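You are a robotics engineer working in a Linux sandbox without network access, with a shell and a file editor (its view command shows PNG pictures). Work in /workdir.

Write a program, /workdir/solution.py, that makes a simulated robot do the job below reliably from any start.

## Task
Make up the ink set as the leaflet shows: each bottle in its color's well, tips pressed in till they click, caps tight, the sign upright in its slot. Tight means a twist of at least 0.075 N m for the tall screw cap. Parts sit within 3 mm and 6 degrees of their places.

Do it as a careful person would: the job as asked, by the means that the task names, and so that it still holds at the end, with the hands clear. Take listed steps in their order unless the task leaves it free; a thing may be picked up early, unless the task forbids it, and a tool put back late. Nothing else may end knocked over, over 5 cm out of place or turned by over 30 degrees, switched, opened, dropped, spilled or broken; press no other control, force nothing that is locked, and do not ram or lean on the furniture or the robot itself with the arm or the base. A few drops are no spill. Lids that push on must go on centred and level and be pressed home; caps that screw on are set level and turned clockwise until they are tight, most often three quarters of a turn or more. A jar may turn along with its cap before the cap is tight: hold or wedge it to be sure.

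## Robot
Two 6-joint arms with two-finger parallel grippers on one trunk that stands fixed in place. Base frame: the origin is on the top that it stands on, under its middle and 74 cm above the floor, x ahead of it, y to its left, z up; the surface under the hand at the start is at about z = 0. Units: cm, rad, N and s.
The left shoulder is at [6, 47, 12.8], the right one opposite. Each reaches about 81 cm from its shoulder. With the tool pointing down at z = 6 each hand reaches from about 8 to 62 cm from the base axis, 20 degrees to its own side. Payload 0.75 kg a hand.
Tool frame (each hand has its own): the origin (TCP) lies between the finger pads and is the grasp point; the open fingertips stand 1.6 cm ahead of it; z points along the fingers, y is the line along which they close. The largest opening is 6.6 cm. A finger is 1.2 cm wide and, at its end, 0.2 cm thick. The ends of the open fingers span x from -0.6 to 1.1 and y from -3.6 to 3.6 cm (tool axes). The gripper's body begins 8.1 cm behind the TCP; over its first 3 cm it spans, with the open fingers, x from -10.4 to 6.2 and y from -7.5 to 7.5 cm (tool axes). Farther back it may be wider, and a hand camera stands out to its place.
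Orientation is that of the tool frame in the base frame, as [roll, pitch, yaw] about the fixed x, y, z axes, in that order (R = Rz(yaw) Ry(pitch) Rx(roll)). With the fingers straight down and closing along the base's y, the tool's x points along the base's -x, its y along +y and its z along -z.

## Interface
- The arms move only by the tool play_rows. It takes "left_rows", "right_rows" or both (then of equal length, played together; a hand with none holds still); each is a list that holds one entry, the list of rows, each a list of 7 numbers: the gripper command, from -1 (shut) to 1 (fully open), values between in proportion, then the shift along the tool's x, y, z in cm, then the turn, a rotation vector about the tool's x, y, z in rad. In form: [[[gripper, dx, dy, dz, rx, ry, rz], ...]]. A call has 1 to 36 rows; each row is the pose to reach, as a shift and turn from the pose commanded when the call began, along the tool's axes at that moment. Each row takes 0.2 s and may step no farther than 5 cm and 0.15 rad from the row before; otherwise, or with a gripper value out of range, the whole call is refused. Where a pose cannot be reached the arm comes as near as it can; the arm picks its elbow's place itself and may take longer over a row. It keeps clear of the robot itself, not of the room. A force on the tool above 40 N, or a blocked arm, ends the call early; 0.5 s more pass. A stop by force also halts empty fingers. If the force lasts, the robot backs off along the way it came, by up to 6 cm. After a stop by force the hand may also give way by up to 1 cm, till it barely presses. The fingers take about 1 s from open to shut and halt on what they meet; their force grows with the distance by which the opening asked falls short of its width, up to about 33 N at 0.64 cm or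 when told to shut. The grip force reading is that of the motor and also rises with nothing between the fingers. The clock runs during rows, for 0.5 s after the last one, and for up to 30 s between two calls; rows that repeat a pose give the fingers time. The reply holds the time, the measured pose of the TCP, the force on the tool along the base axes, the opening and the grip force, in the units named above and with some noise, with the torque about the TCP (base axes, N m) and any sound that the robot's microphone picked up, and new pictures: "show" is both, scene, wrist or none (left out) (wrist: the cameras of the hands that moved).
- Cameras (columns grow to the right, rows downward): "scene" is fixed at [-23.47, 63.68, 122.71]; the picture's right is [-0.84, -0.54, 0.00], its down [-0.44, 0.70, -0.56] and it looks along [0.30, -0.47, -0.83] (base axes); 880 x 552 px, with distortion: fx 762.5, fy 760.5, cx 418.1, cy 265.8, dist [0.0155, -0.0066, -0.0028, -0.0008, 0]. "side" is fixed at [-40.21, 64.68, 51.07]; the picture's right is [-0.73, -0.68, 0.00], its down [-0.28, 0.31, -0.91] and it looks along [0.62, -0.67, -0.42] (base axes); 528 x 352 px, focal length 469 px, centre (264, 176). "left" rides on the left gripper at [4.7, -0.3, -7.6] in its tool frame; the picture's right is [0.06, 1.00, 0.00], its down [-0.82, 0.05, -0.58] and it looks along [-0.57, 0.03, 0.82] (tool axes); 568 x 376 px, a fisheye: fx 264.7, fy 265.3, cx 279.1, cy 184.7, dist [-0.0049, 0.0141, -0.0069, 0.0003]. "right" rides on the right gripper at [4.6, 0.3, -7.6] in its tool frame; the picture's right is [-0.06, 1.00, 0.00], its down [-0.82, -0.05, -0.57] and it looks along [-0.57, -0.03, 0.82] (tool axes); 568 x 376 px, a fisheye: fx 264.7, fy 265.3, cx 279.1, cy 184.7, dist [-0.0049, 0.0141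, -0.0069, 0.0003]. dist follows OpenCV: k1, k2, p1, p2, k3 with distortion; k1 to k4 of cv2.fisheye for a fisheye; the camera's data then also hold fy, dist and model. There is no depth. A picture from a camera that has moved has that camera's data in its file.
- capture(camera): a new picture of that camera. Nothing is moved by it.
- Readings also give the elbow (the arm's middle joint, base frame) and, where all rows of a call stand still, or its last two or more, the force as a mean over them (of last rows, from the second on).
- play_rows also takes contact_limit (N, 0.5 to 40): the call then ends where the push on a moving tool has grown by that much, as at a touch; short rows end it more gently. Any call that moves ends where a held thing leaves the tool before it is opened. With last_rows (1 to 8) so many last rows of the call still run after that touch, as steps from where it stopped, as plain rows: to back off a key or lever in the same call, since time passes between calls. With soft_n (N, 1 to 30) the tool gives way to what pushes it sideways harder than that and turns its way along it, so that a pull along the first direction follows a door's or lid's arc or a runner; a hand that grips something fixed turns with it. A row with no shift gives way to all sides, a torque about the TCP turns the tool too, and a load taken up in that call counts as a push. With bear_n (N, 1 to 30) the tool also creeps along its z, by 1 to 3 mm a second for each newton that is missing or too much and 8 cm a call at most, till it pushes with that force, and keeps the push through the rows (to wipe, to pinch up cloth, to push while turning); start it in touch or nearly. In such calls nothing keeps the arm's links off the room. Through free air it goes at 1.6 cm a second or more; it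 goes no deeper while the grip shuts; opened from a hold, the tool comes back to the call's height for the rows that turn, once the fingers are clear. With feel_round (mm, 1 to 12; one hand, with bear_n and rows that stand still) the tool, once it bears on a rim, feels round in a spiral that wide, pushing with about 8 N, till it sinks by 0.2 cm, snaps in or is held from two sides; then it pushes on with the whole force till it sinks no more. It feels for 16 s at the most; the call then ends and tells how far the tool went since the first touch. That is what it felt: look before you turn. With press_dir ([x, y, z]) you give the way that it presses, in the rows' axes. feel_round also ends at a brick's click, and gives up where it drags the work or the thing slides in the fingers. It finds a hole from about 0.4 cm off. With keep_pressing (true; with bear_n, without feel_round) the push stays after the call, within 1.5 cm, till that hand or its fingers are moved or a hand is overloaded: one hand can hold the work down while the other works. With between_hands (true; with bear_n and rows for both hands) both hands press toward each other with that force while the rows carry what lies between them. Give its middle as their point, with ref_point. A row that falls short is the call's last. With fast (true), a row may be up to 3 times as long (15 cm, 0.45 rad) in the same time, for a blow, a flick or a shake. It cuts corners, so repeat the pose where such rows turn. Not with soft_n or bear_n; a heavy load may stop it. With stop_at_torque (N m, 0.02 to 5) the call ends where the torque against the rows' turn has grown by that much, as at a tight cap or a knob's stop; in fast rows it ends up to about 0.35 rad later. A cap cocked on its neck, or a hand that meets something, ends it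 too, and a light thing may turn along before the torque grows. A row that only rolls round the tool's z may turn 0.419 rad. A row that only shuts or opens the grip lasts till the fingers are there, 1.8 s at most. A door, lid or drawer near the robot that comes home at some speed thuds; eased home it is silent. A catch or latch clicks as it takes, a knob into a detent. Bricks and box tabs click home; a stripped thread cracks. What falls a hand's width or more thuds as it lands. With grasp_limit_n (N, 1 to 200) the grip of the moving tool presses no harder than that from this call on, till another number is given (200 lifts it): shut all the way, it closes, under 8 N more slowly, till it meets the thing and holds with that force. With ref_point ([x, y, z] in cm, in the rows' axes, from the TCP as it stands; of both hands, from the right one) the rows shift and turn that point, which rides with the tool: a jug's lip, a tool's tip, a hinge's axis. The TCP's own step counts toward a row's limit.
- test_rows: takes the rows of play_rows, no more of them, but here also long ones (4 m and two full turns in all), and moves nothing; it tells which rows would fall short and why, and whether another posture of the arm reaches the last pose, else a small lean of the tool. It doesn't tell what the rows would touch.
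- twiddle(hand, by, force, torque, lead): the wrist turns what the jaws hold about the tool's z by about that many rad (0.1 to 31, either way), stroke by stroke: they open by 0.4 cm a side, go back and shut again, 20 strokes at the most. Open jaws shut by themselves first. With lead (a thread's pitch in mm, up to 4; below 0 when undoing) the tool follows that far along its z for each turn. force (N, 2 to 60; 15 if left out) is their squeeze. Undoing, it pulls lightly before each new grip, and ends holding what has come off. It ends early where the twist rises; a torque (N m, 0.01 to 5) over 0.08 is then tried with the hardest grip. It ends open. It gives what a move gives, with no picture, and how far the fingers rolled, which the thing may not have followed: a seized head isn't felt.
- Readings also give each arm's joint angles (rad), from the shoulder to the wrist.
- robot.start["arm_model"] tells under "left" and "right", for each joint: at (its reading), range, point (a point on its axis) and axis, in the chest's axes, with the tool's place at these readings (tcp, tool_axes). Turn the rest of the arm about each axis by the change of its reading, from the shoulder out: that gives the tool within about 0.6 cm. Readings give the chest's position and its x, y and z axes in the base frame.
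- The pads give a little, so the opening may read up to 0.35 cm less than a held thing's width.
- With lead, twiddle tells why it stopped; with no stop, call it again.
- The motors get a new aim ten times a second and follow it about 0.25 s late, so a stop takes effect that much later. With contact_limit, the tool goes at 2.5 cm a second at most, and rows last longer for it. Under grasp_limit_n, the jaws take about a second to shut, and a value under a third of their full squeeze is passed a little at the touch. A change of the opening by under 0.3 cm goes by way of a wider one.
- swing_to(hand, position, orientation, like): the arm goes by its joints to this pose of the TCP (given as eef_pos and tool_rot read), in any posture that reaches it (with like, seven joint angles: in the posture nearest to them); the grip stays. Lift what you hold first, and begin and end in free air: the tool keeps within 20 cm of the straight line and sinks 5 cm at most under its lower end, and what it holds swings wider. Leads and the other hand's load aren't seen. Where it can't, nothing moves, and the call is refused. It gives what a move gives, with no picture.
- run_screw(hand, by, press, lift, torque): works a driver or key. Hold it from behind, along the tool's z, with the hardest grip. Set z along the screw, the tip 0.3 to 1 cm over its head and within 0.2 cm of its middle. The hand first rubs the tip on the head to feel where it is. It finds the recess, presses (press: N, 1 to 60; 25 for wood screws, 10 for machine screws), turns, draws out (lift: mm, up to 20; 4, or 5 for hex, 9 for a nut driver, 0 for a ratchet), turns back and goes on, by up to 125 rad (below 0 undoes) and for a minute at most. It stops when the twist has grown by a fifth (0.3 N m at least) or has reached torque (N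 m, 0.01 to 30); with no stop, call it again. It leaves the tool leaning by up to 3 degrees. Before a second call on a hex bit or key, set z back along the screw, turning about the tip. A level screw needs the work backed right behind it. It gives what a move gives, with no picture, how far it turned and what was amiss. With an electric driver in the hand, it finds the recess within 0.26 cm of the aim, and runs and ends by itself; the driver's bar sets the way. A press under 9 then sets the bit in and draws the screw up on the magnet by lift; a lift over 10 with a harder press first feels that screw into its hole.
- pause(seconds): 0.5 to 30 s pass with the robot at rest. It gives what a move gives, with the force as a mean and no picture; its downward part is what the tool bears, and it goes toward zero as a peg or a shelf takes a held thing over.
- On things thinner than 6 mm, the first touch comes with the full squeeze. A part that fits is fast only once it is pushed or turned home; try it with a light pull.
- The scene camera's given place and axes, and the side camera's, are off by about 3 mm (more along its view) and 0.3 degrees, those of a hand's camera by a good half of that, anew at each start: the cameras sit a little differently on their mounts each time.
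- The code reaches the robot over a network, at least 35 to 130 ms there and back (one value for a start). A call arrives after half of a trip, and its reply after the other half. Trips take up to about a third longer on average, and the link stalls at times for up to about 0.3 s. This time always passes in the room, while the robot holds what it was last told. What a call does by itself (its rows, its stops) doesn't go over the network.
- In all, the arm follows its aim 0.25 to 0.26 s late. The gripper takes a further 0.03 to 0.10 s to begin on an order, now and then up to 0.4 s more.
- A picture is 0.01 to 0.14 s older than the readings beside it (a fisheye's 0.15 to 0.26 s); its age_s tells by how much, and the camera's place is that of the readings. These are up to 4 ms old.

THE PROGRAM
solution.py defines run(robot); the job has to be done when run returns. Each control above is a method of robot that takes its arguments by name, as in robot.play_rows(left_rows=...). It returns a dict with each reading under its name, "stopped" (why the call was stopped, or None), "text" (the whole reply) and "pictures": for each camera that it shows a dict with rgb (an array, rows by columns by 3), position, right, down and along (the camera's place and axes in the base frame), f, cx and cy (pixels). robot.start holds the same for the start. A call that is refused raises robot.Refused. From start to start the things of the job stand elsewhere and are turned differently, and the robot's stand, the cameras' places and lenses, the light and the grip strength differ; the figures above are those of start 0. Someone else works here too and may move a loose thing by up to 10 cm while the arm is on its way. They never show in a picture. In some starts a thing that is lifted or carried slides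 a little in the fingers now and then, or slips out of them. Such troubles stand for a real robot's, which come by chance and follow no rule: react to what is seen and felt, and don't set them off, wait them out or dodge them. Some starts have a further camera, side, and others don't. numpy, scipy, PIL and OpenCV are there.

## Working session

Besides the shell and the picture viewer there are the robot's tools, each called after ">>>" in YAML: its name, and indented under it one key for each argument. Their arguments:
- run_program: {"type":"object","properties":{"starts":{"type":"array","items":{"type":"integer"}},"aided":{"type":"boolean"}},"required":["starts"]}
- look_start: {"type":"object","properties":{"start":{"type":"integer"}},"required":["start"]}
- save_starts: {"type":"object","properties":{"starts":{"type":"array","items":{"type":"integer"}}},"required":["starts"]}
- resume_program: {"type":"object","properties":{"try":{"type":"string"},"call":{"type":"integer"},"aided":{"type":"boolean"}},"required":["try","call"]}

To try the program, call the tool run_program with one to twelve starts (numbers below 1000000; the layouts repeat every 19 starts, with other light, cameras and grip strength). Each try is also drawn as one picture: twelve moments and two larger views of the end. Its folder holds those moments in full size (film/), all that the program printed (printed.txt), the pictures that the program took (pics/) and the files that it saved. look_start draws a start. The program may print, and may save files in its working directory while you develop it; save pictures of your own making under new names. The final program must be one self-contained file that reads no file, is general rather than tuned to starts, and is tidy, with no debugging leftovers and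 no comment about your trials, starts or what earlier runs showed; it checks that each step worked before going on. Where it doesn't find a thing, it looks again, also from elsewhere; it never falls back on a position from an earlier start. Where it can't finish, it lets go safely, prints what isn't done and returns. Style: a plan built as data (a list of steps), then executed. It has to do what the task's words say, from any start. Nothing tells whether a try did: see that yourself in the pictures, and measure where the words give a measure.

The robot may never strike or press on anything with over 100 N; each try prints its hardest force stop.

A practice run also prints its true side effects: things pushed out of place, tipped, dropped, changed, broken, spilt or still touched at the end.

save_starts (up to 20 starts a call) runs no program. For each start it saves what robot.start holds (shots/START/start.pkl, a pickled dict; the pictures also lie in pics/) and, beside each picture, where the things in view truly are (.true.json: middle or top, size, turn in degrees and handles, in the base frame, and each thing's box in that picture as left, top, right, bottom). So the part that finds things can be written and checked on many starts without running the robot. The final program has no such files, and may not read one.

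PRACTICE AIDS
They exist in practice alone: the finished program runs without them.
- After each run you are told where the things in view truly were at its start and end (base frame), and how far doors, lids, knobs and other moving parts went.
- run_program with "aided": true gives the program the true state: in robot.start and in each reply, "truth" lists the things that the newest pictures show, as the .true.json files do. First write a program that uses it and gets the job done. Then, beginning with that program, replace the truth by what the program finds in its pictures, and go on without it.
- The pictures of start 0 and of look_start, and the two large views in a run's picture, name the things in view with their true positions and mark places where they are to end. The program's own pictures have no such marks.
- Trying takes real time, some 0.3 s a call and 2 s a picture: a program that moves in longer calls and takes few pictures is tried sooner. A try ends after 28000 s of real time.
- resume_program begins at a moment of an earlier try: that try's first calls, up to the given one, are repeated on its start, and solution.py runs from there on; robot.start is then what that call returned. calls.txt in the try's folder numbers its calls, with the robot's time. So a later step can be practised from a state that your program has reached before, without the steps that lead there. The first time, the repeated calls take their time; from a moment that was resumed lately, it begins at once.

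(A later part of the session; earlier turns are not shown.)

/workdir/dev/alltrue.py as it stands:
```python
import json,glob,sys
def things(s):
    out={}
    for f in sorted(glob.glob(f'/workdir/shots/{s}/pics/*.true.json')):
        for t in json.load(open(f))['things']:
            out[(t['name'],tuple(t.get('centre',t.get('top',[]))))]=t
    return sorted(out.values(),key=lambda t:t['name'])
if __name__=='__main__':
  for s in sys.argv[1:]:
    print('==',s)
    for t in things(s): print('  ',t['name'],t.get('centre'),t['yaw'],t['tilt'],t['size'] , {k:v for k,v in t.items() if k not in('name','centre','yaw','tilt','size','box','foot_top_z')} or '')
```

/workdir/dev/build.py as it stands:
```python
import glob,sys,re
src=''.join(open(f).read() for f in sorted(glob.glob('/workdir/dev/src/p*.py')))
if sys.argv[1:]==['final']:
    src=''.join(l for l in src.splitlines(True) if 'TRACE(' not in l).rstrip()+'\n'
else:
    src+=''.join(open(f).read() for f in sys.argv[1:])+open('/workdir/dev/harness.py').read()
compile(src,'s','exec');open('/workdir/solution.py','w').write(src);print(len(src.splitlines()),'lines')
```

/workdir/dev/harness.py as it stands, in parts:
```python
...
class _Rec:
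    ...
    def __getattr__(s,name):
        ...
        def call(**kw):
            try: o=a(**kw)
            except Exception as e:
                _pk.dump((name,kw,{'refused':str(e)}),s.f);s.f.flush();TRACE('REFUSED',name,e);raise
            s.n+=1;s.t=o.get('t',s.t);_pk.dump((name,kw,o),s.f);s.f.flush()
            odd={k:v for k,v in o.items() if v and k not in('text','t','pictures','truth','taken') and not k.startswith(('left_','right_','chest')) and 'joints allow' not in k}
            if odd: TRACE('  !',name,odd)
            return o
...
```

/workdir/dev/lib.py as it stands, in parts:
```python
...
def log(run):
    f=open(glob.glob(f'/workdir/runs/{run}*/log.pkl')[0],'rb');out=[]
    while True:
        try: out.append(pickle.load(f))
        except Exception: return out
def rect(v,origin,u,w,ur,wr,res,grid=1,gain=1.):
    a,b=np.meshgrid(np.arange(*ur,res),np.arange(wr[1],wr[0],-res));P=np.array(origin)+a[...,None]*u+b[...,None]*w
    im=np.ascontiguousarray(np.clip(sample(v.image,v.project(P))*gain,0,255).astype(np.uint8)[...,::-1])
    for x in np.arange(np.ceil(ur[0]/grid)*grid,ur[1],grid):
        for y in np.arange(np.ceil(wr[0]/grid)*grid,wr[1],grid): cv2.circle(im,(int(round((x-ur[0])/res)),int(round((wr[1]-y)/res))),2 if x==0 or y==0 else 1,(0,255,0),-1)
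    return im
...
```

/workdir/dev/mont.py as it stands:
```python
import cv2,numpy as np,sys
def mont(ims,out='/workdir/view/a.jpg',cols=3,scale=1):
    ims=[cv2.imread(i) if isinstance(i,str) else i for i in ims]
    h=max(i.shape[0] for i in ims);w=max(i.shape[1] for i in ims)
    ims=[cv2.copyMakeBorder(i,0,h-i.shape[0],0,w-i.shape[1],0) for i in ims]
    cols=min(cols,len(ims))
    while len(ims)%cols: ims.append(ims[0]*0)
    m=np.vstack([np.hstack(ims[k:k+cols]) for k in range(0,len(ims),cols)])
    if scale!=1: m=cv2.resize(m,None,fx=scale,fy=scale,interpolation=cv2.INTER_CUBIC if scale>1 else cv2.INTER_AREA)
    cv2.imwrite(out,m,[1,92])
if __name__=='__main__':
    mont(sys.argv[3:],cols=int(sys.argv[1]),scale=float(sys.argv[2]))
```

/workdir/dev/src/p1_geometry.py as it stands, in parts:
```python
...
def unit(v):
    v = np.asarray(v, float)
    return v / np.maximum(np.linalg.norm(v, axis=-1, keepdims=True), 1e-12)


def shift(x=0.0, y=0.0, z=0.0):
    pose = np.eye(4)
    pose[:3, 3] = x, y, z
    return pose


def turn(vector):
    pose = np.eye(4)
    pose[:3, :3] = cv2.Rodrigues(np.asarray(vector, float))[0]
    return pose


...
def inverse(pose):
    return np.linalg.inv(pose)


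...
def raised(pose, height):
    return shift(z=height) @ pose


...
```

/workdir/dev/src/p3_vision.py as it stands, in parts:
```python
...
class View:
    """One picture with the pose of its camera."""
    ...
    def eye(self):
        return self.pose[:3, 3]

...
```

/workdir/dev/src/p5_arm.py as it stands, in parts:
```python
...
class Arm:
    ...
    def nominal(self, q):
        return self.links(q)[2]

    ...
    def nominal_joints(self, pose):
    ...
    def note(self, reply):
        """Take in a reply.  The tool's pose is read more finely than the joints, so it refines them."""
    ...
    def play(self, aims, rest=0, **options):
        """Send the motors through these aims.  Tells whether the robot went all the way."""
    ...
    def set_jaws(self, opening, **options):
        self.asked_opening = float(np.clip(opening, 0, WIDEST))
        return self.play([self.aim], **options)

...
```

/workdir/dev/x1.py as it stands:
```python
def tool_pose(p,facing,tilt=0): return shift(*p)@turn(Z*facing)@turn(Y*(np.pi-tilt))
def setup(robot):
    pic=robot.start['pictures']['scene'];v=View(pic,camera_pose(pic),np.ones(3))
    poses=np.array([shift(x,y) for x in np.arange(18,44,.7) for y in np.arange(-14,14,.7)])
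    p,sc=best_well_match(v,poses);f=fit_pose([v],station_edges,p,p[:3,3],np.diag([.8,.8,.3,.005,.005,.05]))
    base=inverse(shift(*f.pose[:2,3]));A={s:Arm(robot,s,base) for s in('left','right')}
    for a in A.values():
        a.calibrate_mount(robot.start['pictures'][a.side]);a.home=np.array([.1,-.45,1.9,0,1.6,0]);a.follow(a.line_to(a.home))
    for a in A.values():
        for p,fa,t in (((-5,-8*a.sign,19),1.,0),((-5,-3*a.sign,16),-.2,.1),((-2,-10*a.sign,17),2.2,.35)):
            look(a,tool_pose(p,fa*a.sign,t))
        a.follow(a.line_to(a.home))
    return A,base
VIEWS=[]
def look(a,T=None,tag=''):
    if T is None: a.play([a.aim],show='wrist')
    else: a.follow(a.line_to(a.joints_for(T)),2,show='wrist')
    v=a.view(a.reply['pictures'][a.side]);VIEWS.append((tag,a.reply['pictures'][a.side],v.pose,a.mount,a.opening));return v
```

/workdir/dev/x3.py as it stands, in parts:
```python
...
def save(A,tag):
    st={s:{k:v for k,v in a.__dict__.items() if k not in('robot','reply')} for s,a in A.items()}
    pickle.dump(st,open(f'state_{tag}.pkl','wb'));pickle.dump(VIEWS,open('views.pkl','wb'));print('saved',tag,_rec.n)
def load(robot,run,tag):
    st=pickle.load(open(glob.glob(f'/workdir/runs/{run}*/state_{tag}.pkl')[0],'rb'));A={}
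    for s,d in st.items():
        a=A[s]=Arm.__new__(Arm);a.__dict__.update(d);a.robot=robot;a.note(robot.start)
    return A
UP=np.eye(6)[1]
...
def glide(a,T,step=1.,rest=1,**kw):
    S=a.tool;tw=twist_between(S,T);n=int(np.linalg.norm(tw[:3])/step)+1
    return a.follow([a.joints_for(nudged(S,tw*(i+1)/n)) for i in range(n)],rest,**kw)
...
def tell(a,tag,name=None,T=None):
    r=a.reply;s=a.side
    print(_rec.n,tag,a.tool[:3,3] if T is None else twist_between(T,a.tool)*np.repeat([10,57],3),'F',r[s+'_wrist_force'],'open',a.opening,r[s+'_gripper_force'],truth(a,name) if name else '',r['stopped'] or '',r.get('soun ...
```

View /workdir/view/a.jpg

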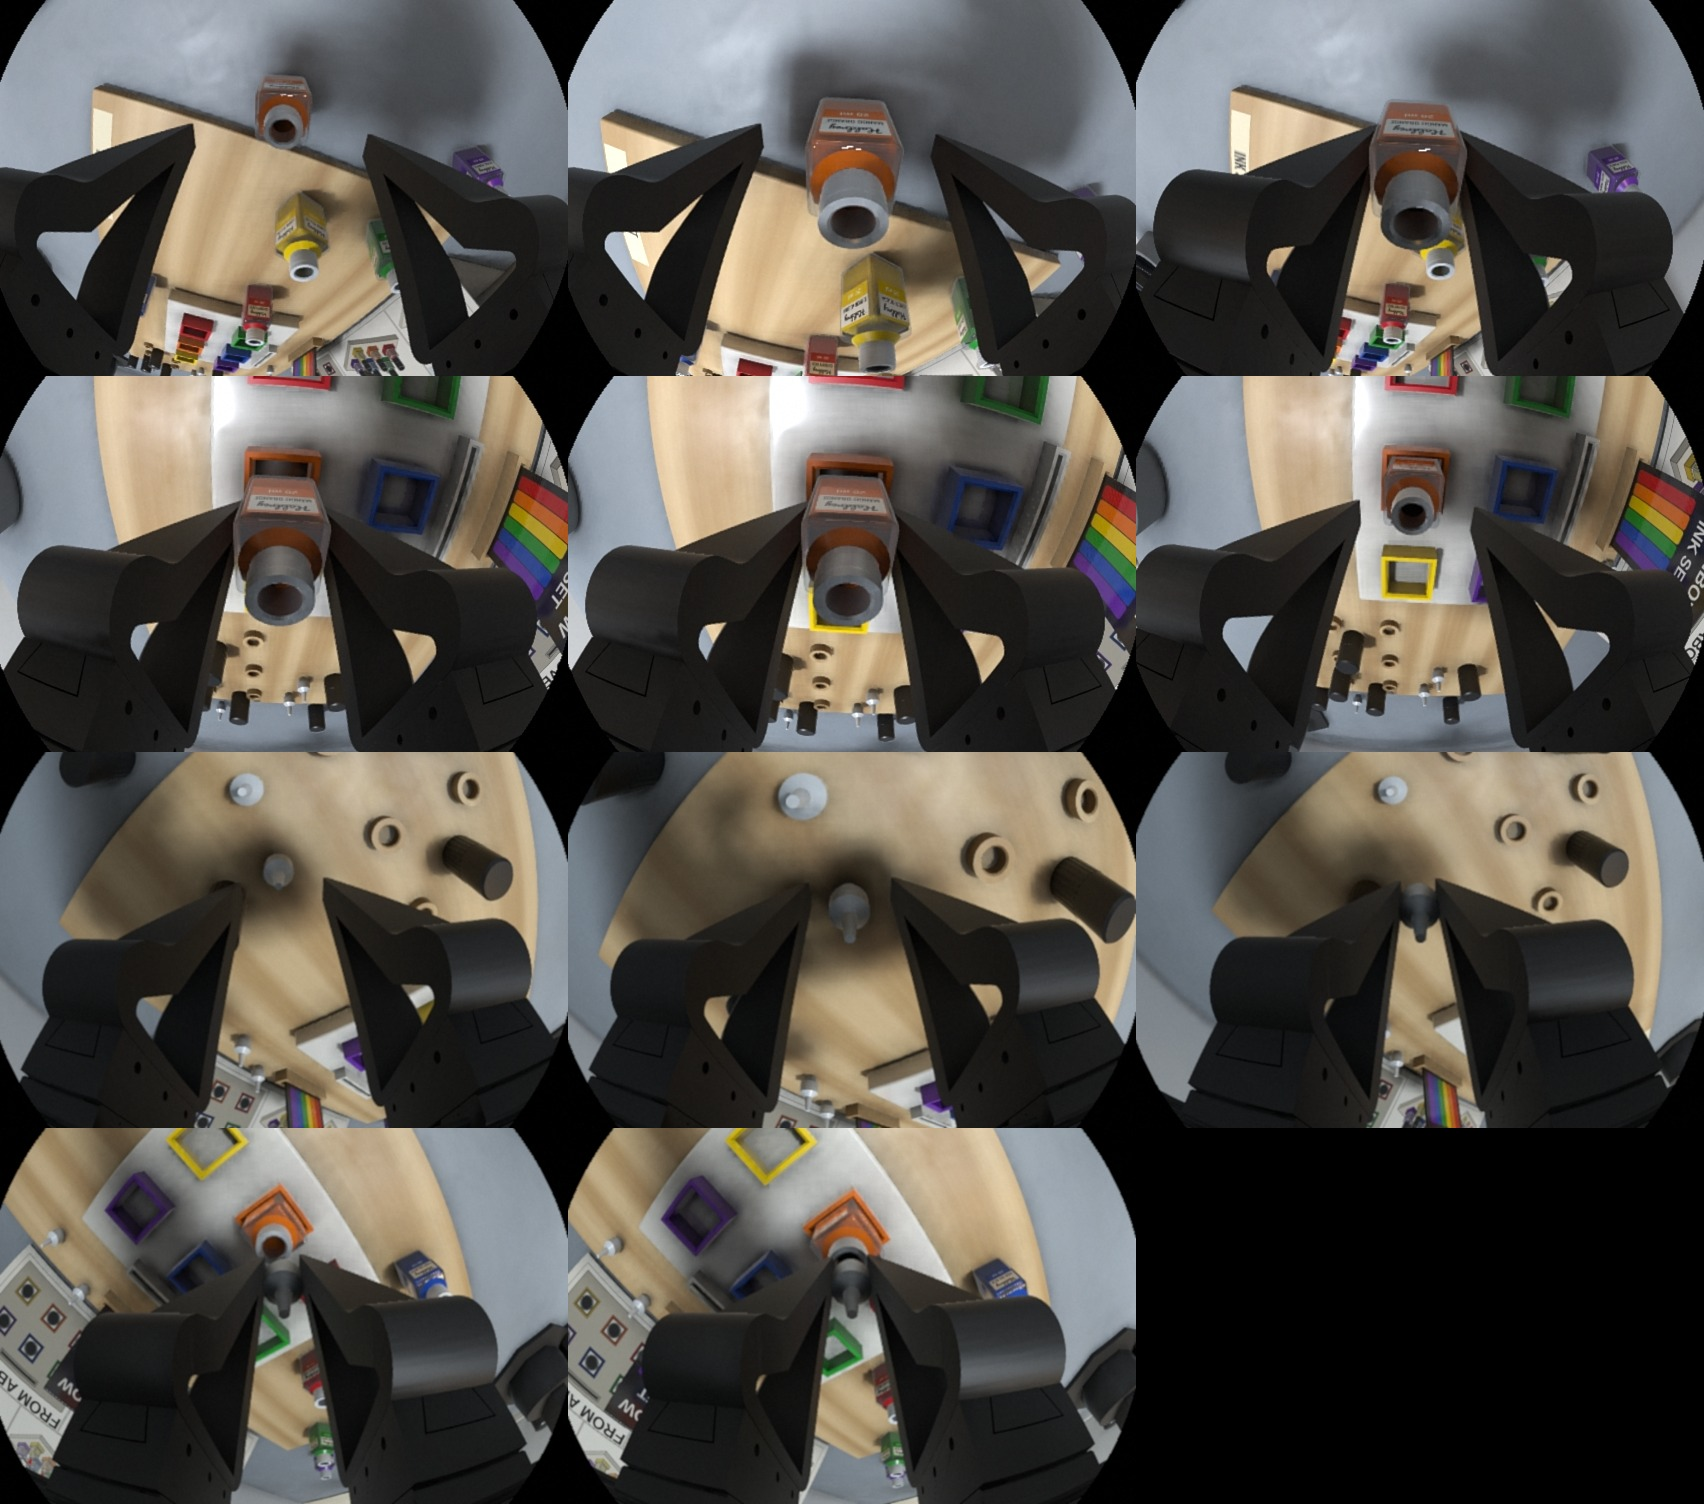

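```bash
cd /workdir/dev; sed -i "s/'truth','taken')/'truth','taken','stops so far') and not k.startswith('stopped in')/" harness.py; cat > t.py <<'E'
from lib import *
Lg=log('006')
class Rb: start=Lg[0][2]
for s,rng in (('left',list(range(12,19))+list(range(25,36))),('right',range(50,60))):
    a=Arm(Rb,s,np.eye(4))
    for i in rng:
        a.note(Lg[i-1][2]);q0=a.q;r=Lg[i][1][s+'_rows'][0][-1];a.note(Lg[i][2])
        d=a.nominal_joints(a.nominal(q0)@shift(*r[1:4])@turn(r[4:]))-q0
        print(i,np.round(d*1000,1),np.round((a.q-q0)*1000,1),Lg[i][2][s+'_wrist_force'])
print(Lg[59][2]['text'])
E
python t.py
cat > x5.py <<'E'
def run(robot):
    A=load(robot,'006','d');L,R=A['left'],A['right']
    Q=shift(-3.4,0,9.4)@inverse(R.H)
    for i in range(14):
        R.play([R.aim+UP*.007],1,show='wrist');tell(R,i,'tip',Q)
    for i in range(10):
        R.play([R.aim+UP*.02],1,show='wrist');tell(R,i,'tip',Q)
        if R.reply['stopped']: break
    save(A,'e')
E
python build.py x1.py x3.py x5.py
```

```text
12 [ 0.  0. -0. -0.  0.  0.] [ 0.4  0.6  0.2 -0.6  0.   0.6] [0.4, 0.3, 3.1]
13 [   1.4  120.1  101.2    5.5 -225.     8.6] [   2.5  125.2   98.7    2.5 -229.5   11.7] [2.7, -0.1, 4.9]
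14 [ 0.   0.  -0.  -6.2  6.3 -0. ] [-1.5  1.1  3.2 -0.6  0.2 -8.2] [0.7, -1.5, 1.4]
15 [  0.    0.   -0.    8.6 -11.7  -0.1] [ 1.4 -0.2  0.9  0.9 -1.5  6.4] [-2.5, 2.1, 2.8]
16 [-0.   0.   0.  -8.1 -2.7 -0.1] [ 0.5 -0.4  0.4 -0.8 -8.8 -2. ] [3.4, -1.4, 2.7]
17 [-0.  -0.   0.  -1.2  7.2  0. ] [-0.3  0.9 -0.8 -0.3  5.1 -0.2] [-0.6, 0.1, 0.9]
18 [ 0. -0.  0.  0. -0.  0.] [-0.1 -0.1  0.5 -0.  -0.3 -0.1] [-0.4, -0.8, -0.5]
25 [ -4.6   4.9  48.1  -7.2 -50.4  -8.4] [ -4.9   5.9  35.    0.3 -42.  -10.3] [2.0, -4.4, 4.4]
26 [ 0.  -0.   0.  17.1 12.2  0.1] [-0.   1.1  4.6  6.   1.9  1. ] [1.2, -1.7, 2.4]
27 [  0.    0.   -0.    1.4 -11.2  -0. ] [ 0.4 -0.2  1.4  1.5 -3.5  0.3] [2.0, -3.4, 3.3]
28 [ 0.  -0.   0.  -0.2 -2.  -0. ] [-0.   0.1  0.9 -0.  -1.   0. ] [-0.8, 1.5, 1.5]
29 [ 0.  -0.   0.   0.4 -1.7  0. ] [ 0.1  1.   0.2  1.6 -3.9  0. ] [1.1, -2.7, 3.9]
30 [ 0.  0. -0.  0.  0.  0.] [-0.1  0.2  0.1 -0.   0.  -0.1] [-1.9, 3.9, 1.1]
31 [  7.  -39.   20.2 -17.8 -20.    8. ] [  3.   -2.4  14.2  -9.5 -18.    3.2] [8.6, -16.6, 1.1]
32 [  0.9  45.9  17.6  -1.1 -21.1   0.1] [  3.2   1.6  22.9  -3.7 -24.3   3.5] [1.9, -3.2, 3.8]
33 [ -5.2   6.4  12.9   6.4 -18.6  -7.3] [ -0.1   6.8   8.1  -0.1 -14.8   0.4] [4.2, -9.3, 14.4]
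34 [ -0.6   4.5  10.9   0.4 -14.7  -1.5] [-0.3 -1.5  3.   0.9 -3.3 -2.3] [1.0, -4.5, 18.4]
35 [ -0.5   7.5  15.1   0.1 -22.7  -0.6] [ -2.3  -5.7  10.9   5.9 -12.   -4.7] [-1.9, 2.1, 24.1]
50 [ 411.   565.6 -989.7   29.8  453.7  417.3] [  414.4   555.6 -1032.1    15.5   478.4   419.7] [-0.9, -3.2, 0.3]
51 [ 0. -0.  0. -0. -0.  0.] [ 0.2  0.1  0.4  0.  -0.3  0.1] [-1.1, -3.2, 1.0]
52 [ -6.4 -48.1  79.8  -8.1 -65.3  -7.5] [ -7.2 -13.3  90.7  -2.8 -75.3  -4.3] [8.4, 18.9, 2.3]
53 [ 0.  -0.   0.  13.8 -7.3 -0. ] [ 0.2 -1.5  2.5  6.  -4.4  0.3] [2.8, 6.2, -3.1]
54 [ 0.  -0.   0.  -0.  -2.3  0. ] [ 0.3 -0.6 -0.2  0.   0.9  0.2] [2.6, 5.1, -2.3]
55 [ 0.  -0.   0.  -7.3 -0.8 -0. ] [-0.6 -0.4 -0.5 -1.3 -1.3 -0.5] [6.6, 12.8, 0.5]
56 [ 0.   0.  -0.   7.6 -0.   0. ] [-0.2 -0.7  0.2 -0.   0.2 -0.2] [5.0, 9.2, -1.0]
57 [ 0.   0.   0.   1.3 -0.1  0. ] [ 0.6  0.  -0.8  5.1  0.7  0.5] [0.1, -0.5, -4.1]
58 [ 0.  -0.   0.  -8.7  0.1 -0. ] [-0.1 -0.9  0.7 -2.1 -1.7  0. ] [6.1, 13.0, 0.4]
59 [ 0.  0. -0. -0.  0.  0.] [-0.4 -0.6 -0.4 -0.1 -0.8 -0.3] [7.1, 12.5, 0.7]
t: 112.8
left_eef_pos: [29.87, 44.54, 25.76]
left_tool_rot: [-3.132, 0.082, 3.043]
left_wrist_force: [-1.2, 0.1, -0.4]
left_mean force: [-1.06, 0.04, -0.08]
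left_wrist_torque: [-0.03, -0.01, -0.01]
left_opening: 4.24
left_gripper_force: 0.1
left_joint angles: [0.094, -0.443, 0.0, 1.908, 0.009, 1.597, -0.003]
left_elbow: [-1.49, 47.71, 42.5]
right_eef_pos: [31.31, 0.04, 11.6]
right_tool_rot: [-3.11, -0.012, -2.096]
right_wrist_force: [7.1, 12.5, 0.7]
right_mean force: [6.35, 12.46, 0.82]
right_wrist_torque: [-0.17, 0.13, -0.01]
right_opening: 1.33
right_gripper_force: 32.6
right_joint angles: [1.089, 0.691, 0.0, 0.901, -0.03, 1.566, 0.044]
right_elbow: [17.01, -25.99, 32.11]
right joints allow a turn about the tool's z of: [2.967, -2.967]
chest position: [-0.0, 0.0, 12.81]
chest axes: [[1.0, 0.0, 0.0], [0.0, 1.0, 0.0], [0.0, 0.0, 1.0]]
stops so far: 1, the hardest at 40 N
609 lines
```

>>> resume_program:
  try: "006_start8"
  call: 59
  aided: true

```text
start 8: the program ran to its end; ended at 130 s after 17 calls; force stops 2, the hardest at 40 N; side effects: inks orange is still touched; inks tip4 is still touched; picture: runs/007_start8/film.png
truly, at the start (base frame, cm): square red bottle middle [36.4, 14.7, 4.3], turned 8.0 degrees; square orange bottle middle [31.3, 34.6, 3.1], turned 18.0 degrees; square yellow bottle middle [35.7, 27.1, 4.3], turned 73.0 degrees; square green bottle middle [43.4, 27.6, 4.3], turned -150.0 degrees; square blue bottle middle [23.7, 10.7, 4.3], turned -5.0 degrees; square purple bottle middle [47.6, 36.1, 3.1], turned 37.0 degrees; rainbow sign middle [48.7, 0.0, 7.5], turned -90.0 degrees; dropper tip middle [50.5, -6.9, 2.8], turned -164.0 degrees; tall screw cap middle [27.7, -29.3, 3.3], turned 54.0 degrees; dropper tip middle [15.6, -28.5, 1.6], turned -177.0 degrees; tall screw cap middle [39.0, -35.0, 2.1], turned -179.0 degrees; dropper tip middle [34.1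, -28.0, 2.8], turned -109.0 degrees; tall screw cap middle [23.3, -25.7, 3.3], turned 6.0 degrees; dropper tip middle [24.3, -35.0, 1.6], turned 149.0 degrees; tall screw cap middle [18.9, -33.0, 2.1], turned -71.0 degrees; dropper tip middle [35.4, -23.8, 2.8], turned 131.0 degrees
truly, at the end (base frame, cm): square red bottle middle [36.4, 14.7, 4.3], turned 8.0 degrees; square orange bottle middle [31.1, 0.0, 6.3], turned 0.0 degrees; square yellow bottle middle [35.7, 27.1, 4.3], turned 73.0 degrees; square green bottle middle [43.4, 27.6, 4.3], turned -150.0 degrees; square blue bottle middle [23.7, 10.7, 4.3], turned -5.0 degrees; square purple bottle middle [47.6, 36.1, 3.1], turned 37.0 degrees; rainbow sign middle [48.6, 0.0, 7.4], turned -90.0 degrees; dropper tip middle [50.5, -6.9, 2.8], turned -164.0 degrees; tall screw cap middle [27.7, -29.3, 3.3], turned 54.0 degrees; dropper tip middle [15.6, -28.5, 1.6], turned -177.0 degrees; tall screw cap middle [39.0, -35.0, 2.1], turned -179.0 degrees; dropper tip middle [34.1, -28.0, 2.8], turned -109.0 degrees; tall screw cap middle [23.3, -25.8, 3.3], turned 6.0 degrees; dropper tip middle [24.3, -35.0, 1.6], turned 149.0 degrees; tall screw cap middle [18.9, -33.0, 2.1], turned -71.0 degrees; dropper tip middle [31.2, 0.0, 10.6], turned 130.0 degrees
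1 0 [ 0.99 -0.45  2.41  0.55 -0.08 -0.12] F [5.2, 10.4, 1.6] open 1.33 32.6 (array([-3.34, -0.1 , 11.3 ]), 130.0, 1)  
2 1 [ 0.98 -0.17  1.6   0.67 -0.03 -0.13] F [7.0, 12.3, 3.1] open 1.33 33.1 (array([-3.34,  0.  , 11.2 ]), 130.0, 1)  
3 2 [ 0.83 -0.64  2.45  0.57  0.02 -0.13] F [-0.8, -2.9, -1.7] open 1.33 32.8 (array([-3.34, -0.1 , 11.3 ]), 130.0, 1)  
4 3 [ 1.05 -0.35  2.46  0.6  -0.11 -0.12] F [-4.8, -10.0, -2.2] open 1.33 32.9 (array([-3.34,  0.  , 11.3 ]), 130.0, 1)  
5 4 [ 1.22 -0.09  1.63  0.74 -0.08 -0.14] F [2.6, 5.6, 3.6] open 1.33 33.3 (array([-3.24,  0.  , 11.2 ]), 130.0, 1)  
6 5 [ 1.4  -0.64  1.18  0.5  -0.17 -0.13] F [-4.6, -8.5, -0.8] open 1.33 33.1 (array([-3.24, -0.1 , 11.2 ]), 130.0, 1)  
7 6 [ 0.68 -0.68 -1.24  0.1   0.13 -0.11] F [-6.4, -13.3, -0.8] open 1.33 33.0 (array([-3.34, -0.1 , 10.9 ]), 130.0, 0)  
8 7 [ 0.21 -0.7  -2.04 -0.12  0.25 -0.1 ] F [-7.3, -14.4, 1.4] open 1.33 32.7 (array([-3.34, -0.1 , 10.9 ]), 130.0, 0)  
9 8 [ 0.65  0.16 -2.49  0.18  0.13 -0.12] F [1.3, 3.4, 11.4] open 1.33 33.0 (array([-3.34,  0.  , 10.8 ]), 130.0, 0)  
10 9 [ 0.44  0.16 -3.61  0.07  0.33 -0.1 ] F [-1.9, -2.9, 11.1] open 1.33 33.6 (array([-3.34,  0.  , 10.7 ]), 130.0, 1)  
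11 10 [ 0.58 -0.16 -4.81 -0.15  0.34 -0.1 ] F [-7.2, -12.3, 9.3] open 1.33 32.9 (array([-3.34,  0.  , 10.6 ]), 130.0, 1)  
12 11 [ 0.72  0.11 -4.89 -0.07  0.3  -0.1 ] F [-5.1, -9.1, 12.3] open 1.33 32.8 (array([-3.34,  0.  , 10.6 ]), 130.0, 1)  
13 12 [ 0.73  0.23 -4.89 -0.07  0.3  -0.1 ] F [-2.4, -5.5, 16.2] open 1.33 32.7 (array([-3.34,  0.  , 10.6 ]), 130.0, 1)  
14 13 [ 0.82  0.41 -4.9  -0.27  0.41 -0.08] F [-8.0, -15.0, 14.9] open 1.33 32.9 (array([-3.34,  0.  , 10.6 ]), 130.0, 1)  
15 0 [ 1.19  0.76 -5.38 -0.16  0.35 -0.09] F [4.2, 7.9, 37.1] open 1.33 33.0 (array([-3.24,  0.1 , 10.5 ]), 130.0, 1)  
16 1 [ 1.28  0.74 -5.29 -0.15  0.34 -0.09] F [-9.0, -16.4, 29.5] open 1.33 32.8 (array([-3.24,  0.1 , 10.5 ]), 130.0, 1)  
17 2 [ 1.15  0.56 -5.22 -0.23  0.39 -0.13] F [-2.0, -2.9, 2.2] open 1.33 32.7 (array([-3.24,  0.  , 10.6 ]), 130.0, 1) stopped in row 2 (right hand): the force on the tool passed its limit at 40 N (the readings are from after the stop); the commanded pose is now the measured one 
saved e 17
real 39 cpu 1
```

```bash
cd /workdir/dev; cat ../runs/007*/trace.txt | cut -c1-300; python -c "
from lib import *
L=log('007')
for i in (1,8,11,15,17):
    print([ (t['centre'],t['tilt'],t['foot_top_z']) for t in L[i][2]['truth'] if 'sign' in t['name'] or t['centre'][2]>9])
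print(L[15][2]['truth'][0])
mont([L[i][2]['pictures']['right']['rgb'][40:260,170:400,::-1] for i in (1,8,11,15)],cols=4,scale=2)
"
```

```text
[17 130s]   ! play_rows {'stopped': 'stopped in row 2 (right hand): the force on the tool passed its limit at 40 N (the readings are from after the stop); the commanded pose is now the measured one'}
[([48.7, 0.0, 7.5], 3, [1.2, 13.7]), ([31.1, -0.1, 11.3], 1, [9.7, 12.9])]
[([48.7, 0.0, 7.4], 3, [1.2, 13.7]), ([31.1, -0.1, 10.9], 0, [9.2, 12.5])]
[([48.7, 0.0, 7.4], 4, [1.2, 13.7]), ([31.1, 0.0, 10.6], 1, [9.0, 12.2])]
[([48.6, 0.0, 7.4], 4, [1.2, 13.7]), ([31.2, 0.1, 10.5], 1, [8.9, 12.2])]
[([48.6, 0.0, 7.4], 4, [1.2, 13.7]), ([31.2, 0.0, 10.6], 1, [9.0, 12.2])]
{'name': 'square red bottle', 'centre': [36.4, 14.7, 4.3], 'size': [2.8, 2.8, 6.2], 'yaw': 8.0, 'tilt': 0, 'foot_top_z': [1.2, 7.4]}
```

View /workdir/view/a.jpg

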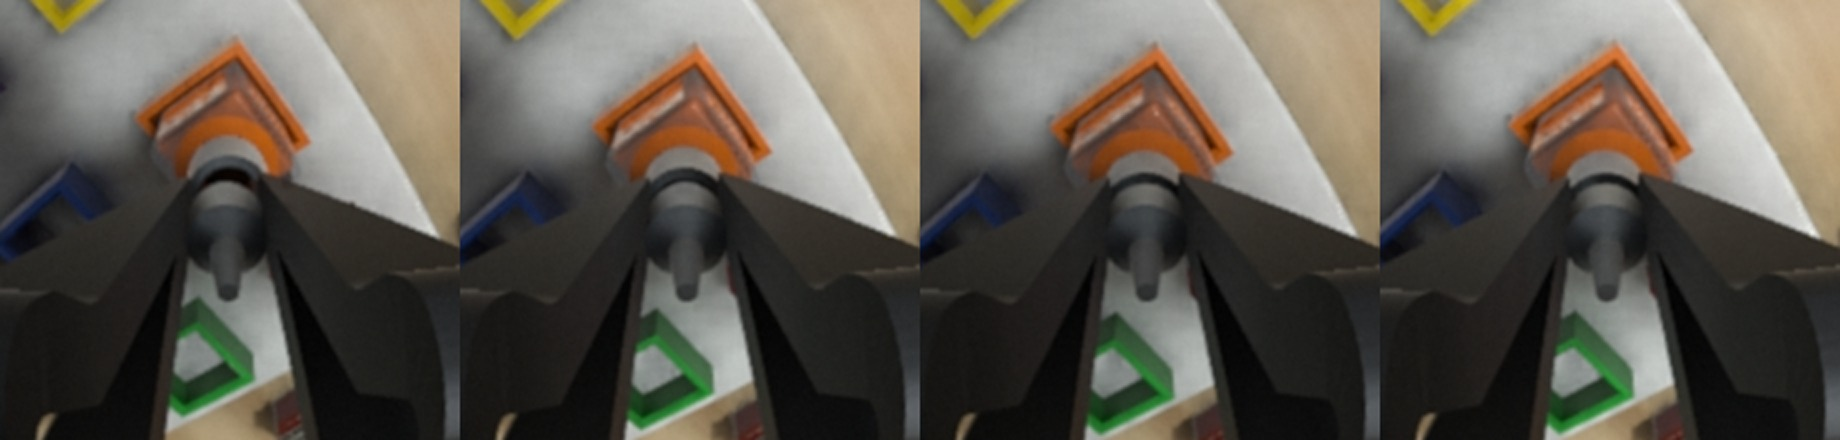

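```bash
cd /workdir/dev; cat > x5.py <<'E'
def run(robot):
    A=load(robot,'006','d');L,R=A['left'],A['right']
    Q=shift(-3.4,0,9.4)@inverse(R.H)
    R.play([R.aim+UP*.007*i for i in range(1,12)],1,show='wrist');tell(R,'in','tip',Q)
    R.set_jaws(2.6,show='wrist');tell(R,'open','tip',Q)
    glide(R,raised(Q,3),1,show='wrist');tell(R,'up','tip',Q)
    for t in (.5,.9):
        glide(R,tool_pose((-3.4,0,11),1.,t)@shift(1,0,-4.5),.3);look(R,tag='loose')
    glide(R,raised(Q,3),.3)
    glide(R,raised(Q,.15),.4,show='wrist');tell(R,'down','tip',Q)
    R.set_jaws(0,show='wrist');tell(R,'shut','tip',Q)
    for i in range(16):
        R.play([R.aim+UP*.01],1,show='wrist');tell(R,i,'tip',Q)
        if R.reply['stopped']: break
    R.set_jaws(2.6,show='wrist');tell(R,'open','tip',Q)
    glide(R,raised(Q,3),1,show='wrist');tell(R,'up','tip',Q)
    for t in (.5,.9):
        glide(R,tool_pose((-3.4,0,11),1.,t)@shift(1,0,-4.5),.3);look(R,tag='home')
    glide(R,raised(Q,6),.3)
    save(A,'e')
E
python build.py x1.py x3.py x5.py
```

```text
620 lines
```

>>> resume_program:
  try: "006_start8"
  call: 59
  aided: true

```text
start 8: the program crashed; ended at 122 s after 5 calls; force stops 0; side effects: none; picture: runs/008_start8/film.png
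truly, at the start (base frame, cm): square red bottle middle [36.4, 14.7, 4.3], turned 8.0 degrees; square orange bottle middle [31.3, 34.6, 3.1], turned 18.0 degrees; square yellow bottle middle [35.7, 27.1, 4.3], turned 73.0 degrees; square green bottle middle [43.4, 27.6, 4.3], turned -150.0 degrees; square blue bottle middle [23.7, 10.7, 4.3], turned -5.0 degrees; square purple bottle middle [47.6, 36.1, 3.1], turned 37.0 degrees; rainbow sign middle [48.7, 0.0, 7.5], turned -90.0 degrees; dropper tip middle [50.5, -6.9, 2.8], turned -164.0 degrees; tall screw cap middle [27.7, -29.3, 3.3], turned 54.0 degrees; dropper tip middle [15.6, -28.5, 1.6], turned -177.0 degrees; tall screw cap middle [39.0, -35.0, 2.1], turned -179.0 degrees; dropper tip middle [34.1, -28.0, 2.8], turned -109.0 degrees; tall screw cap middle [23.3, -25.7, 3.3], turned 6.0 degrees; dropper tip middle [24.3, -35.0, 1.6], turned 149.0 degrees; tall screw cap middle [18.9, -33.0, 2.1], turned -71.0 degrees; dropper tip middle [35.4, -23.8, 2.8], turned 131.0 degrees
truly, at the end (base frame, cm): square red bottle middle [36.4, 14.7, 4.3], turned 8.0 degrees; square orange bottle middle [31.0, -0.1, 6.3], turned 0.0 degrees; square yellow bottle middle [35.7, 27.1, 4.3], turned 73.0 degrees; square green bottle middle [43.4, 27.6, 4.3], turned -150.0 degrees; square blue bottle middle [23.7, 10.7, 4.3], turned -5.0 degrees; square purple bottle middle [47.6, 36.1, 3.1], turned 37.0 degrees; rainbow sign middle [48.7, 0.0, 7.5], turned -90.0 degrees; dropper tip middle [50.5, -6.9, 2.8], turned -164.0 degrees; tall screw cap middle [27.7, -29.3, 3.3], turned 54.0 degrees; dropper tip middle [15.6, -28.5, 1.6], turned -177.0 degrees; tall screw cap middle [39.0, -35.0, 2.1], turned -179.0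 degrees; dropper tip middle [34.1, -28.0, 2.8], turned -109.0 degrees; tall screw cap middle [23.3, -25.8, 3.3], turned 6.0 degrees; dropper tip middle [24.3, -35.0, 1.6], turned 149.0 degrees; tall screw cap middle [18.9, -33.0, 2.1], turned -71.0 degrees; dropper tip middle [31.0, -0.1, 10.6], turned 131.0 degrees
1 in [ 0.98 -0.26 -4.55  0.07  0.33 -0.14] F [-3.1, -5.7, 11.2] open 1.33 33.0 (array([-3.34,  0.  , 10.6 ]), 130.0, 1)  
2 open [-2.27  1.93 -4.74  0.11  0.63  0.16] F [-7.3, -10.9, 9.6] open 2.59 0.1 (array([-3.14, -0.1 , 10.6 ]), 130.0, 2)  
3 up [ 1.   -1.24 27.44 -0.41  0.14 -0.1 ] F [-8.2, -13.2, -4.4] open 2.62 0.0 (array([-3.44, -0.1 , 10.6 ]), 131.0, 0)  
real 13 cpu 0
Traceback (most recent call last):
  File "solution.py", line 619, in run
    try: _run(_rec)
         ~~~~^^^^^^
  File "solution.py", line 580, in run
    glide(R,tool_pose((-3.4,0,11),1.,t)@shift(1,0,-4.5),.3);look(R,tag='loose')
    ~~~~~^^^^^^^^^^^^^^^^^^^^^^^^^^^^^^^^^^^^^^^^^^^^^^^^^^
  File "solution.py", line 563, in glide
    return a.follow([a.joints_for(nudged(S,tw*(i+1)/n)) for i in range(n)],rest,**kw)
           ~~~~~~~~^^^^^^^^^^^^^^^^^^^^^^^^^^^^^^^^^^^^^^^^^^^^^^^^^^^^^^^^^^^^^^^^^^
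  File "solution.py", line 465, in follow
    rising, falling = self.slack(q)
                      ~~~~~~~~~~^^^
  File "solution.py", line 424, in slack
    stretch = np.sin(q[SHOULDER] + 0.2) + np.sin(q[SHOULDER] + q[ELBOW])
                     ~^^^^^^^^^^
TypeError: 'NoneType' object is not subscriptable
```

```bash
cd /workdir/dev; cat ../runs/008*/trace.txt | cut -c1-300; cat > t.py <<'E'
from lib import *
V=pickle.load(open('/workdir/runs/008_start8/views.pkl','rb'))
ims=[]
for tag,pic,pose,m,o in V:
    v=View(pic,pose,np.ones(3));c=np.array([-3.35,0,9.4]);d=unit((c-v.eye)*[1,1,0])
    ims.append(rect(v,c,np.cross(d,Z),Z,(-2,2),(-3,4),.01,.5,1.4))
mont(ims,cols=4)
E
python t.py
```

```text
[5 122s] view right 217 0.48 [-0.   -0.    0.    0.04 -0.04 -0.03] [-0.02 -0.01 -0.01  0.05 -0.06 -0.05]Traceback (most recent call last):
  File "/workdir/dev/t.py", line 2, in <module>
    V=pickle.load(open('/workdir/runs/008_start8/views.pkl','rb'))
                  ~~~~^^^^^^^^^^^^^^^^^^^^^^^^^^^^^^^^^^^^^^^^^^^
FileNotFoundError: [Errno 2] No such file or directory: '/workdir/runs/008_start8/views.pkl'
```

View /workdir/view/a.jpg

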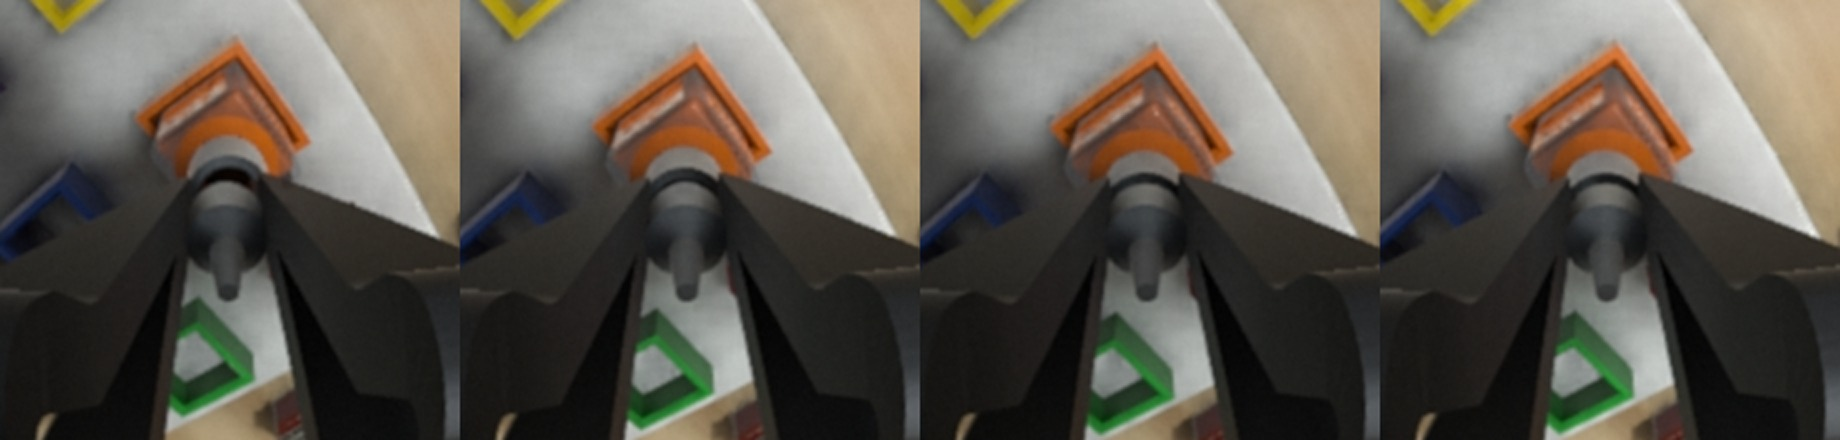

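```bash
cd /workdir/dev; sed -i 's/(.5,.9)/(.4,.7)/' x5.py; python build.py x1.py x3.py x5.py; sed -i 's/008_/009_/' t.py
```

```text
620 lines
```

>>> resume_program:
  try: "006_start8"
  call: 59
  aided: true

```text
start 8: the program ran to its end; ended at 157 s after 29 calls; force stops 1, the hardest at 41 N; side effects: none; picture: runs/009_start8/film.png
truly, at the start (base frame, cm): square red bottle middle [36.4, 14.7, 4.3], turned 8.0 degrees; square orange bottle middle [31.3, 34.6, 3.1], turned 18.0 degrees; square yellow bottle middle [35.7, 27.1, 4.3], turned 73.0 degrees; square green bottle middle [43.4, 27.6, 4.3], turned -150.0 degrees; square blue bottle middle [23.7, 10.7, 4.3], turned -5.0 degrees; square purple bottle middle [47.6, 36.1, 3.1], turned 37.0 degrees; rainbow sign middle [48.7, 0.0, 7.5], turned -90.0 degrees; dropper tip middle [50.5, -6.9, 2.8], turned -164.0 degrees; tall screw cap middle [27.7, -29.3, 3.3], turned 54.0 degrees; dropper tip middle [15.6, -28.5, 1.6], turned -177.0 degrees; tall screw cap middle [39.0, -35.0, 2.1], turned -179.0 degrees; dropper tip middle [34.1, -28.0, 2.8], turned -109.0 degrees; tall screw cap middle [23.3, -25.7, 3.3], turned 6.0 degrees; dropper tip middle [24.3, -35.0, 1.6], turned 149.0 degrees; tall screw cap middle [18.9, -33.0, 2.1], turned -71.0 degrees; dropper tip middle [35.4, -23.8, 2.8], turned 131.0 degrees
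truly, at the end (base frame, cm): square red bottle middle [36.4, 14.7, 4.3], turned 8.0 degrees; square orange bottle middle [31.1, 0.0, 6.3], turned 0.0 degrees; square yellow bottle middle [35.7, 27.1, 4.3], turned 73.0 degrees; square green bottle middle [43.4, 27.6, 4.3], turned -150.0 degrees; square blue bottle middle [23.7, 10.7, 4.3], turned -5.0 degrees; square purple bottle middle [47.6, 36.1, 3.1], turned 37.0 degrees; rainbow sign middle [48.6, 0.0, 7.4], turned -90.0 degrees; dropper tip middle [50.5, -6.9, 2.8], turned -164.0 degrees; tall screw cap middle [27.7, -29.3, 3.3], turned 54.0 degrees; dropper tip middle [15.6, -28.5, 1.6], turned -177.0 degrees; tall screw cap middle [39.0, -35.0, 2.1], turned -179.0 degrees; dropper tip middle [34.1, -28.0, 2.8], turned -109.0 degrees; tall screw cap middle [23.3, -25.8, 3.3], turned 6.0 degrees; tall screw cap middle [18.9, -33.0, 2.1], turned -71.0 degrees; dropper tip middle [31.1, 0.0, 10.3], turned 129.0 degrees; tall screw cap middle [40.0, -23.5, 3.3], turned 180.0 degrees
 [ 0.94 -0.23 -4.99 -0.05  0.4  -0.13] F [-6.9, -11.2, 9.7] open 1.33 32.8 (array([-3.34,  0.  , 10.6 ]), 130.0, 1)  
2 open [-2.98  2.41 -4.86  0.17  0.52  0.27] F [-1.4, 1.2, 15.1] open 2.59 0.1 (array([-3.24, -0.1 , 10.6 ]), 130.0, 1)  
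3 up [ 1.3  -1.41 28.43 -0.43 -0.09 -0.04] F [-9.6, -16.0, -5.0] open 2.62 0.0 (array([-3.44,  0.  , 10.6 ]), 130.0, 1)  
9 down [ 0.72  1.11  3.88  0.35  0.01 -0.31] F [1.5, 2.8, 4.1] open 2.62 0.1 (array([-3.44,  0.  , 10.6 ]), 130.0, 1)  
10 shut [ 1.08  0.98  3.19  0.27 -0.07 -0.3 ] F [-2.3, -4.6, 3.0] open 1.33 32.6 (array([-3.34,  0.  , 10.6 ]), 130.0, 1)  
11 0 [ 1.05  1.02  3.06  0.29 -0.08 -0.3 ] F [-0.6, 0.2, 9.3] open 1.33 32.7 (array([-3.34,  0.  , 10.6 ]), 130.0, 1)  
12 1 [ 1.15  1.36  2.89  0.37 -0.12 -0.32] F [0.4, -0.4, 11.5] open 1.33 33.2 (array([-3.34,  0.  , 10.5 ]), 130.0, 0)  
13 2 [ 1.35  1.51  0.18  0.2  -0.01 -0.31] F [4.7, 7.6, 18.5] open 1.33 33.3 (array([-3.34,  0.  , 10.3 ]), 130.0, 0)  
14 3 [ 1.35  1.42  0.05  0.16  0.02 -0.3 ] F [-4.7, -9.2, 13.8] open 1.33 33.1 (array([-3.34,  0.  , 10.3 ]), 130.0, 0)  
15 4 [ 1.68  1.43 -0.02  0.21  0.1  -0.36] F [-5.1, -10.4, 16.3] open 1.33 33.2 (array([-3.34,  0.  , 10.3 ]), 130.0, 1)  
16 5 [ 1.79  1.68 -0.29  0.18  0.12 -0.31] F [-6.5, -12.4, 19.6] open 1.34 32.9 (array([-3.34,  0.  , 10.3 ]), 129.0, 1)  
17 6 [ 1.94  1.79 -2.74 -0.02  0.24 -0.2 ] F [-7.2, -12.6, 19.8] open 1.38 32.5 (array([-3.34,  0.  , 10.2 ]), 129.0, 1)  
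18 7 [ 1.78  1.85 -4.93 -0.23  0.36 -0.2 ] F [-8.1, -14.4, 20.1] open 1.36 32.8 (array([-3.34,  0.  , 10.3 ]), 129.0, 1)  
19 8 [ 1.88  1.96 -5.02 -0.23  0.36 -0.2 ] F [-6.0, -10.5, 26.9] open 1.36 32.9 (array([-3.34,  0.  , 10.3 ]), 129.0, 1)  
20 9 [ 1.99  1.98 -5.14 -0.23  0.36 -0.2 ] F [-5.4, -9.0, 31.9] open 1.36 33.4 (array([-3.34,  0.  , 10.2 ]), 129.0, 1)  
21 10 [ 2.1   2.1  -5.14 -0.29  0.39 -0.19] F [-2.8, -5.7, 37.9] open 1.36 33.6 (array([-3.34,  0.  , 10.2 ]), 129.0, 1)  
22 11 [ 2.1   2.3  -5.03 -0.24  0.36 -0.09] F [-1.8, -3.1, 2.2] open 1.34 32.7 (array([-3.34,  0.  , 10.3 ]), 129.0, 1) stopped in row 2 (right hand): the force on the tool passed its limit at 41 N (the readings are from after the stop); the commanded pose is now the measured one 
23 open [ 1.9   2.39 -4.84 -0.24  0.36 -0.08] F [-1.9, -2.7, -0.7] open 2.54 0.1 (array([-3.34,  0.  , 10.3 ]), 129.0, 0)  
24 up [-0.55 -0.4  25.18 -0.74  0.45  0.08] F [5.6, 10.3, 0.2] open 2.54 0.0 (array([-3.34,  0.  , 10.3 ]), 129.0, 0)  
saved e 29
real 60 cpu 1
```

```bash
cd /workdir/dev; cat ../runs/009*/trace.txt | cut -c1-300; python t.py
```

```text
[5 122s] view right 214 0.47 [-0.    0.    0.    0.04 -0.07 -0.01] [-0.02  0.   -0.01  0.05 -0.1  -0.02]
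[7 125s] view right 217 0.5 [-0.   -0.   -0.01  0.07 -0.02 -0.04] [-0.02 -0.02 -0.04  0.09 -0.02 -0.04]
[13 135s]   ! play_rows {'heard': 'snap'}
[22 144s]   ! play_rows {'stopped': 'stopped in row 2 (right hand): the force on the tool passed its limit at 41 N (the readings are from after the stop); the commanded pose is now the measured one'}
[26 150s] view right 212 0.47 [-0.    0.01 -0.01  0.02 -0.03 -0.02] [-0.01  0.01 -0.02  0.02 -0.04 -0.03]
[28 153s] view right 210 0.48 [-0.02 -0.   -0.01  0.04 -0.    0.01] [-0.02 -0.01 -0.02  0.05 -0.    0.02]
```

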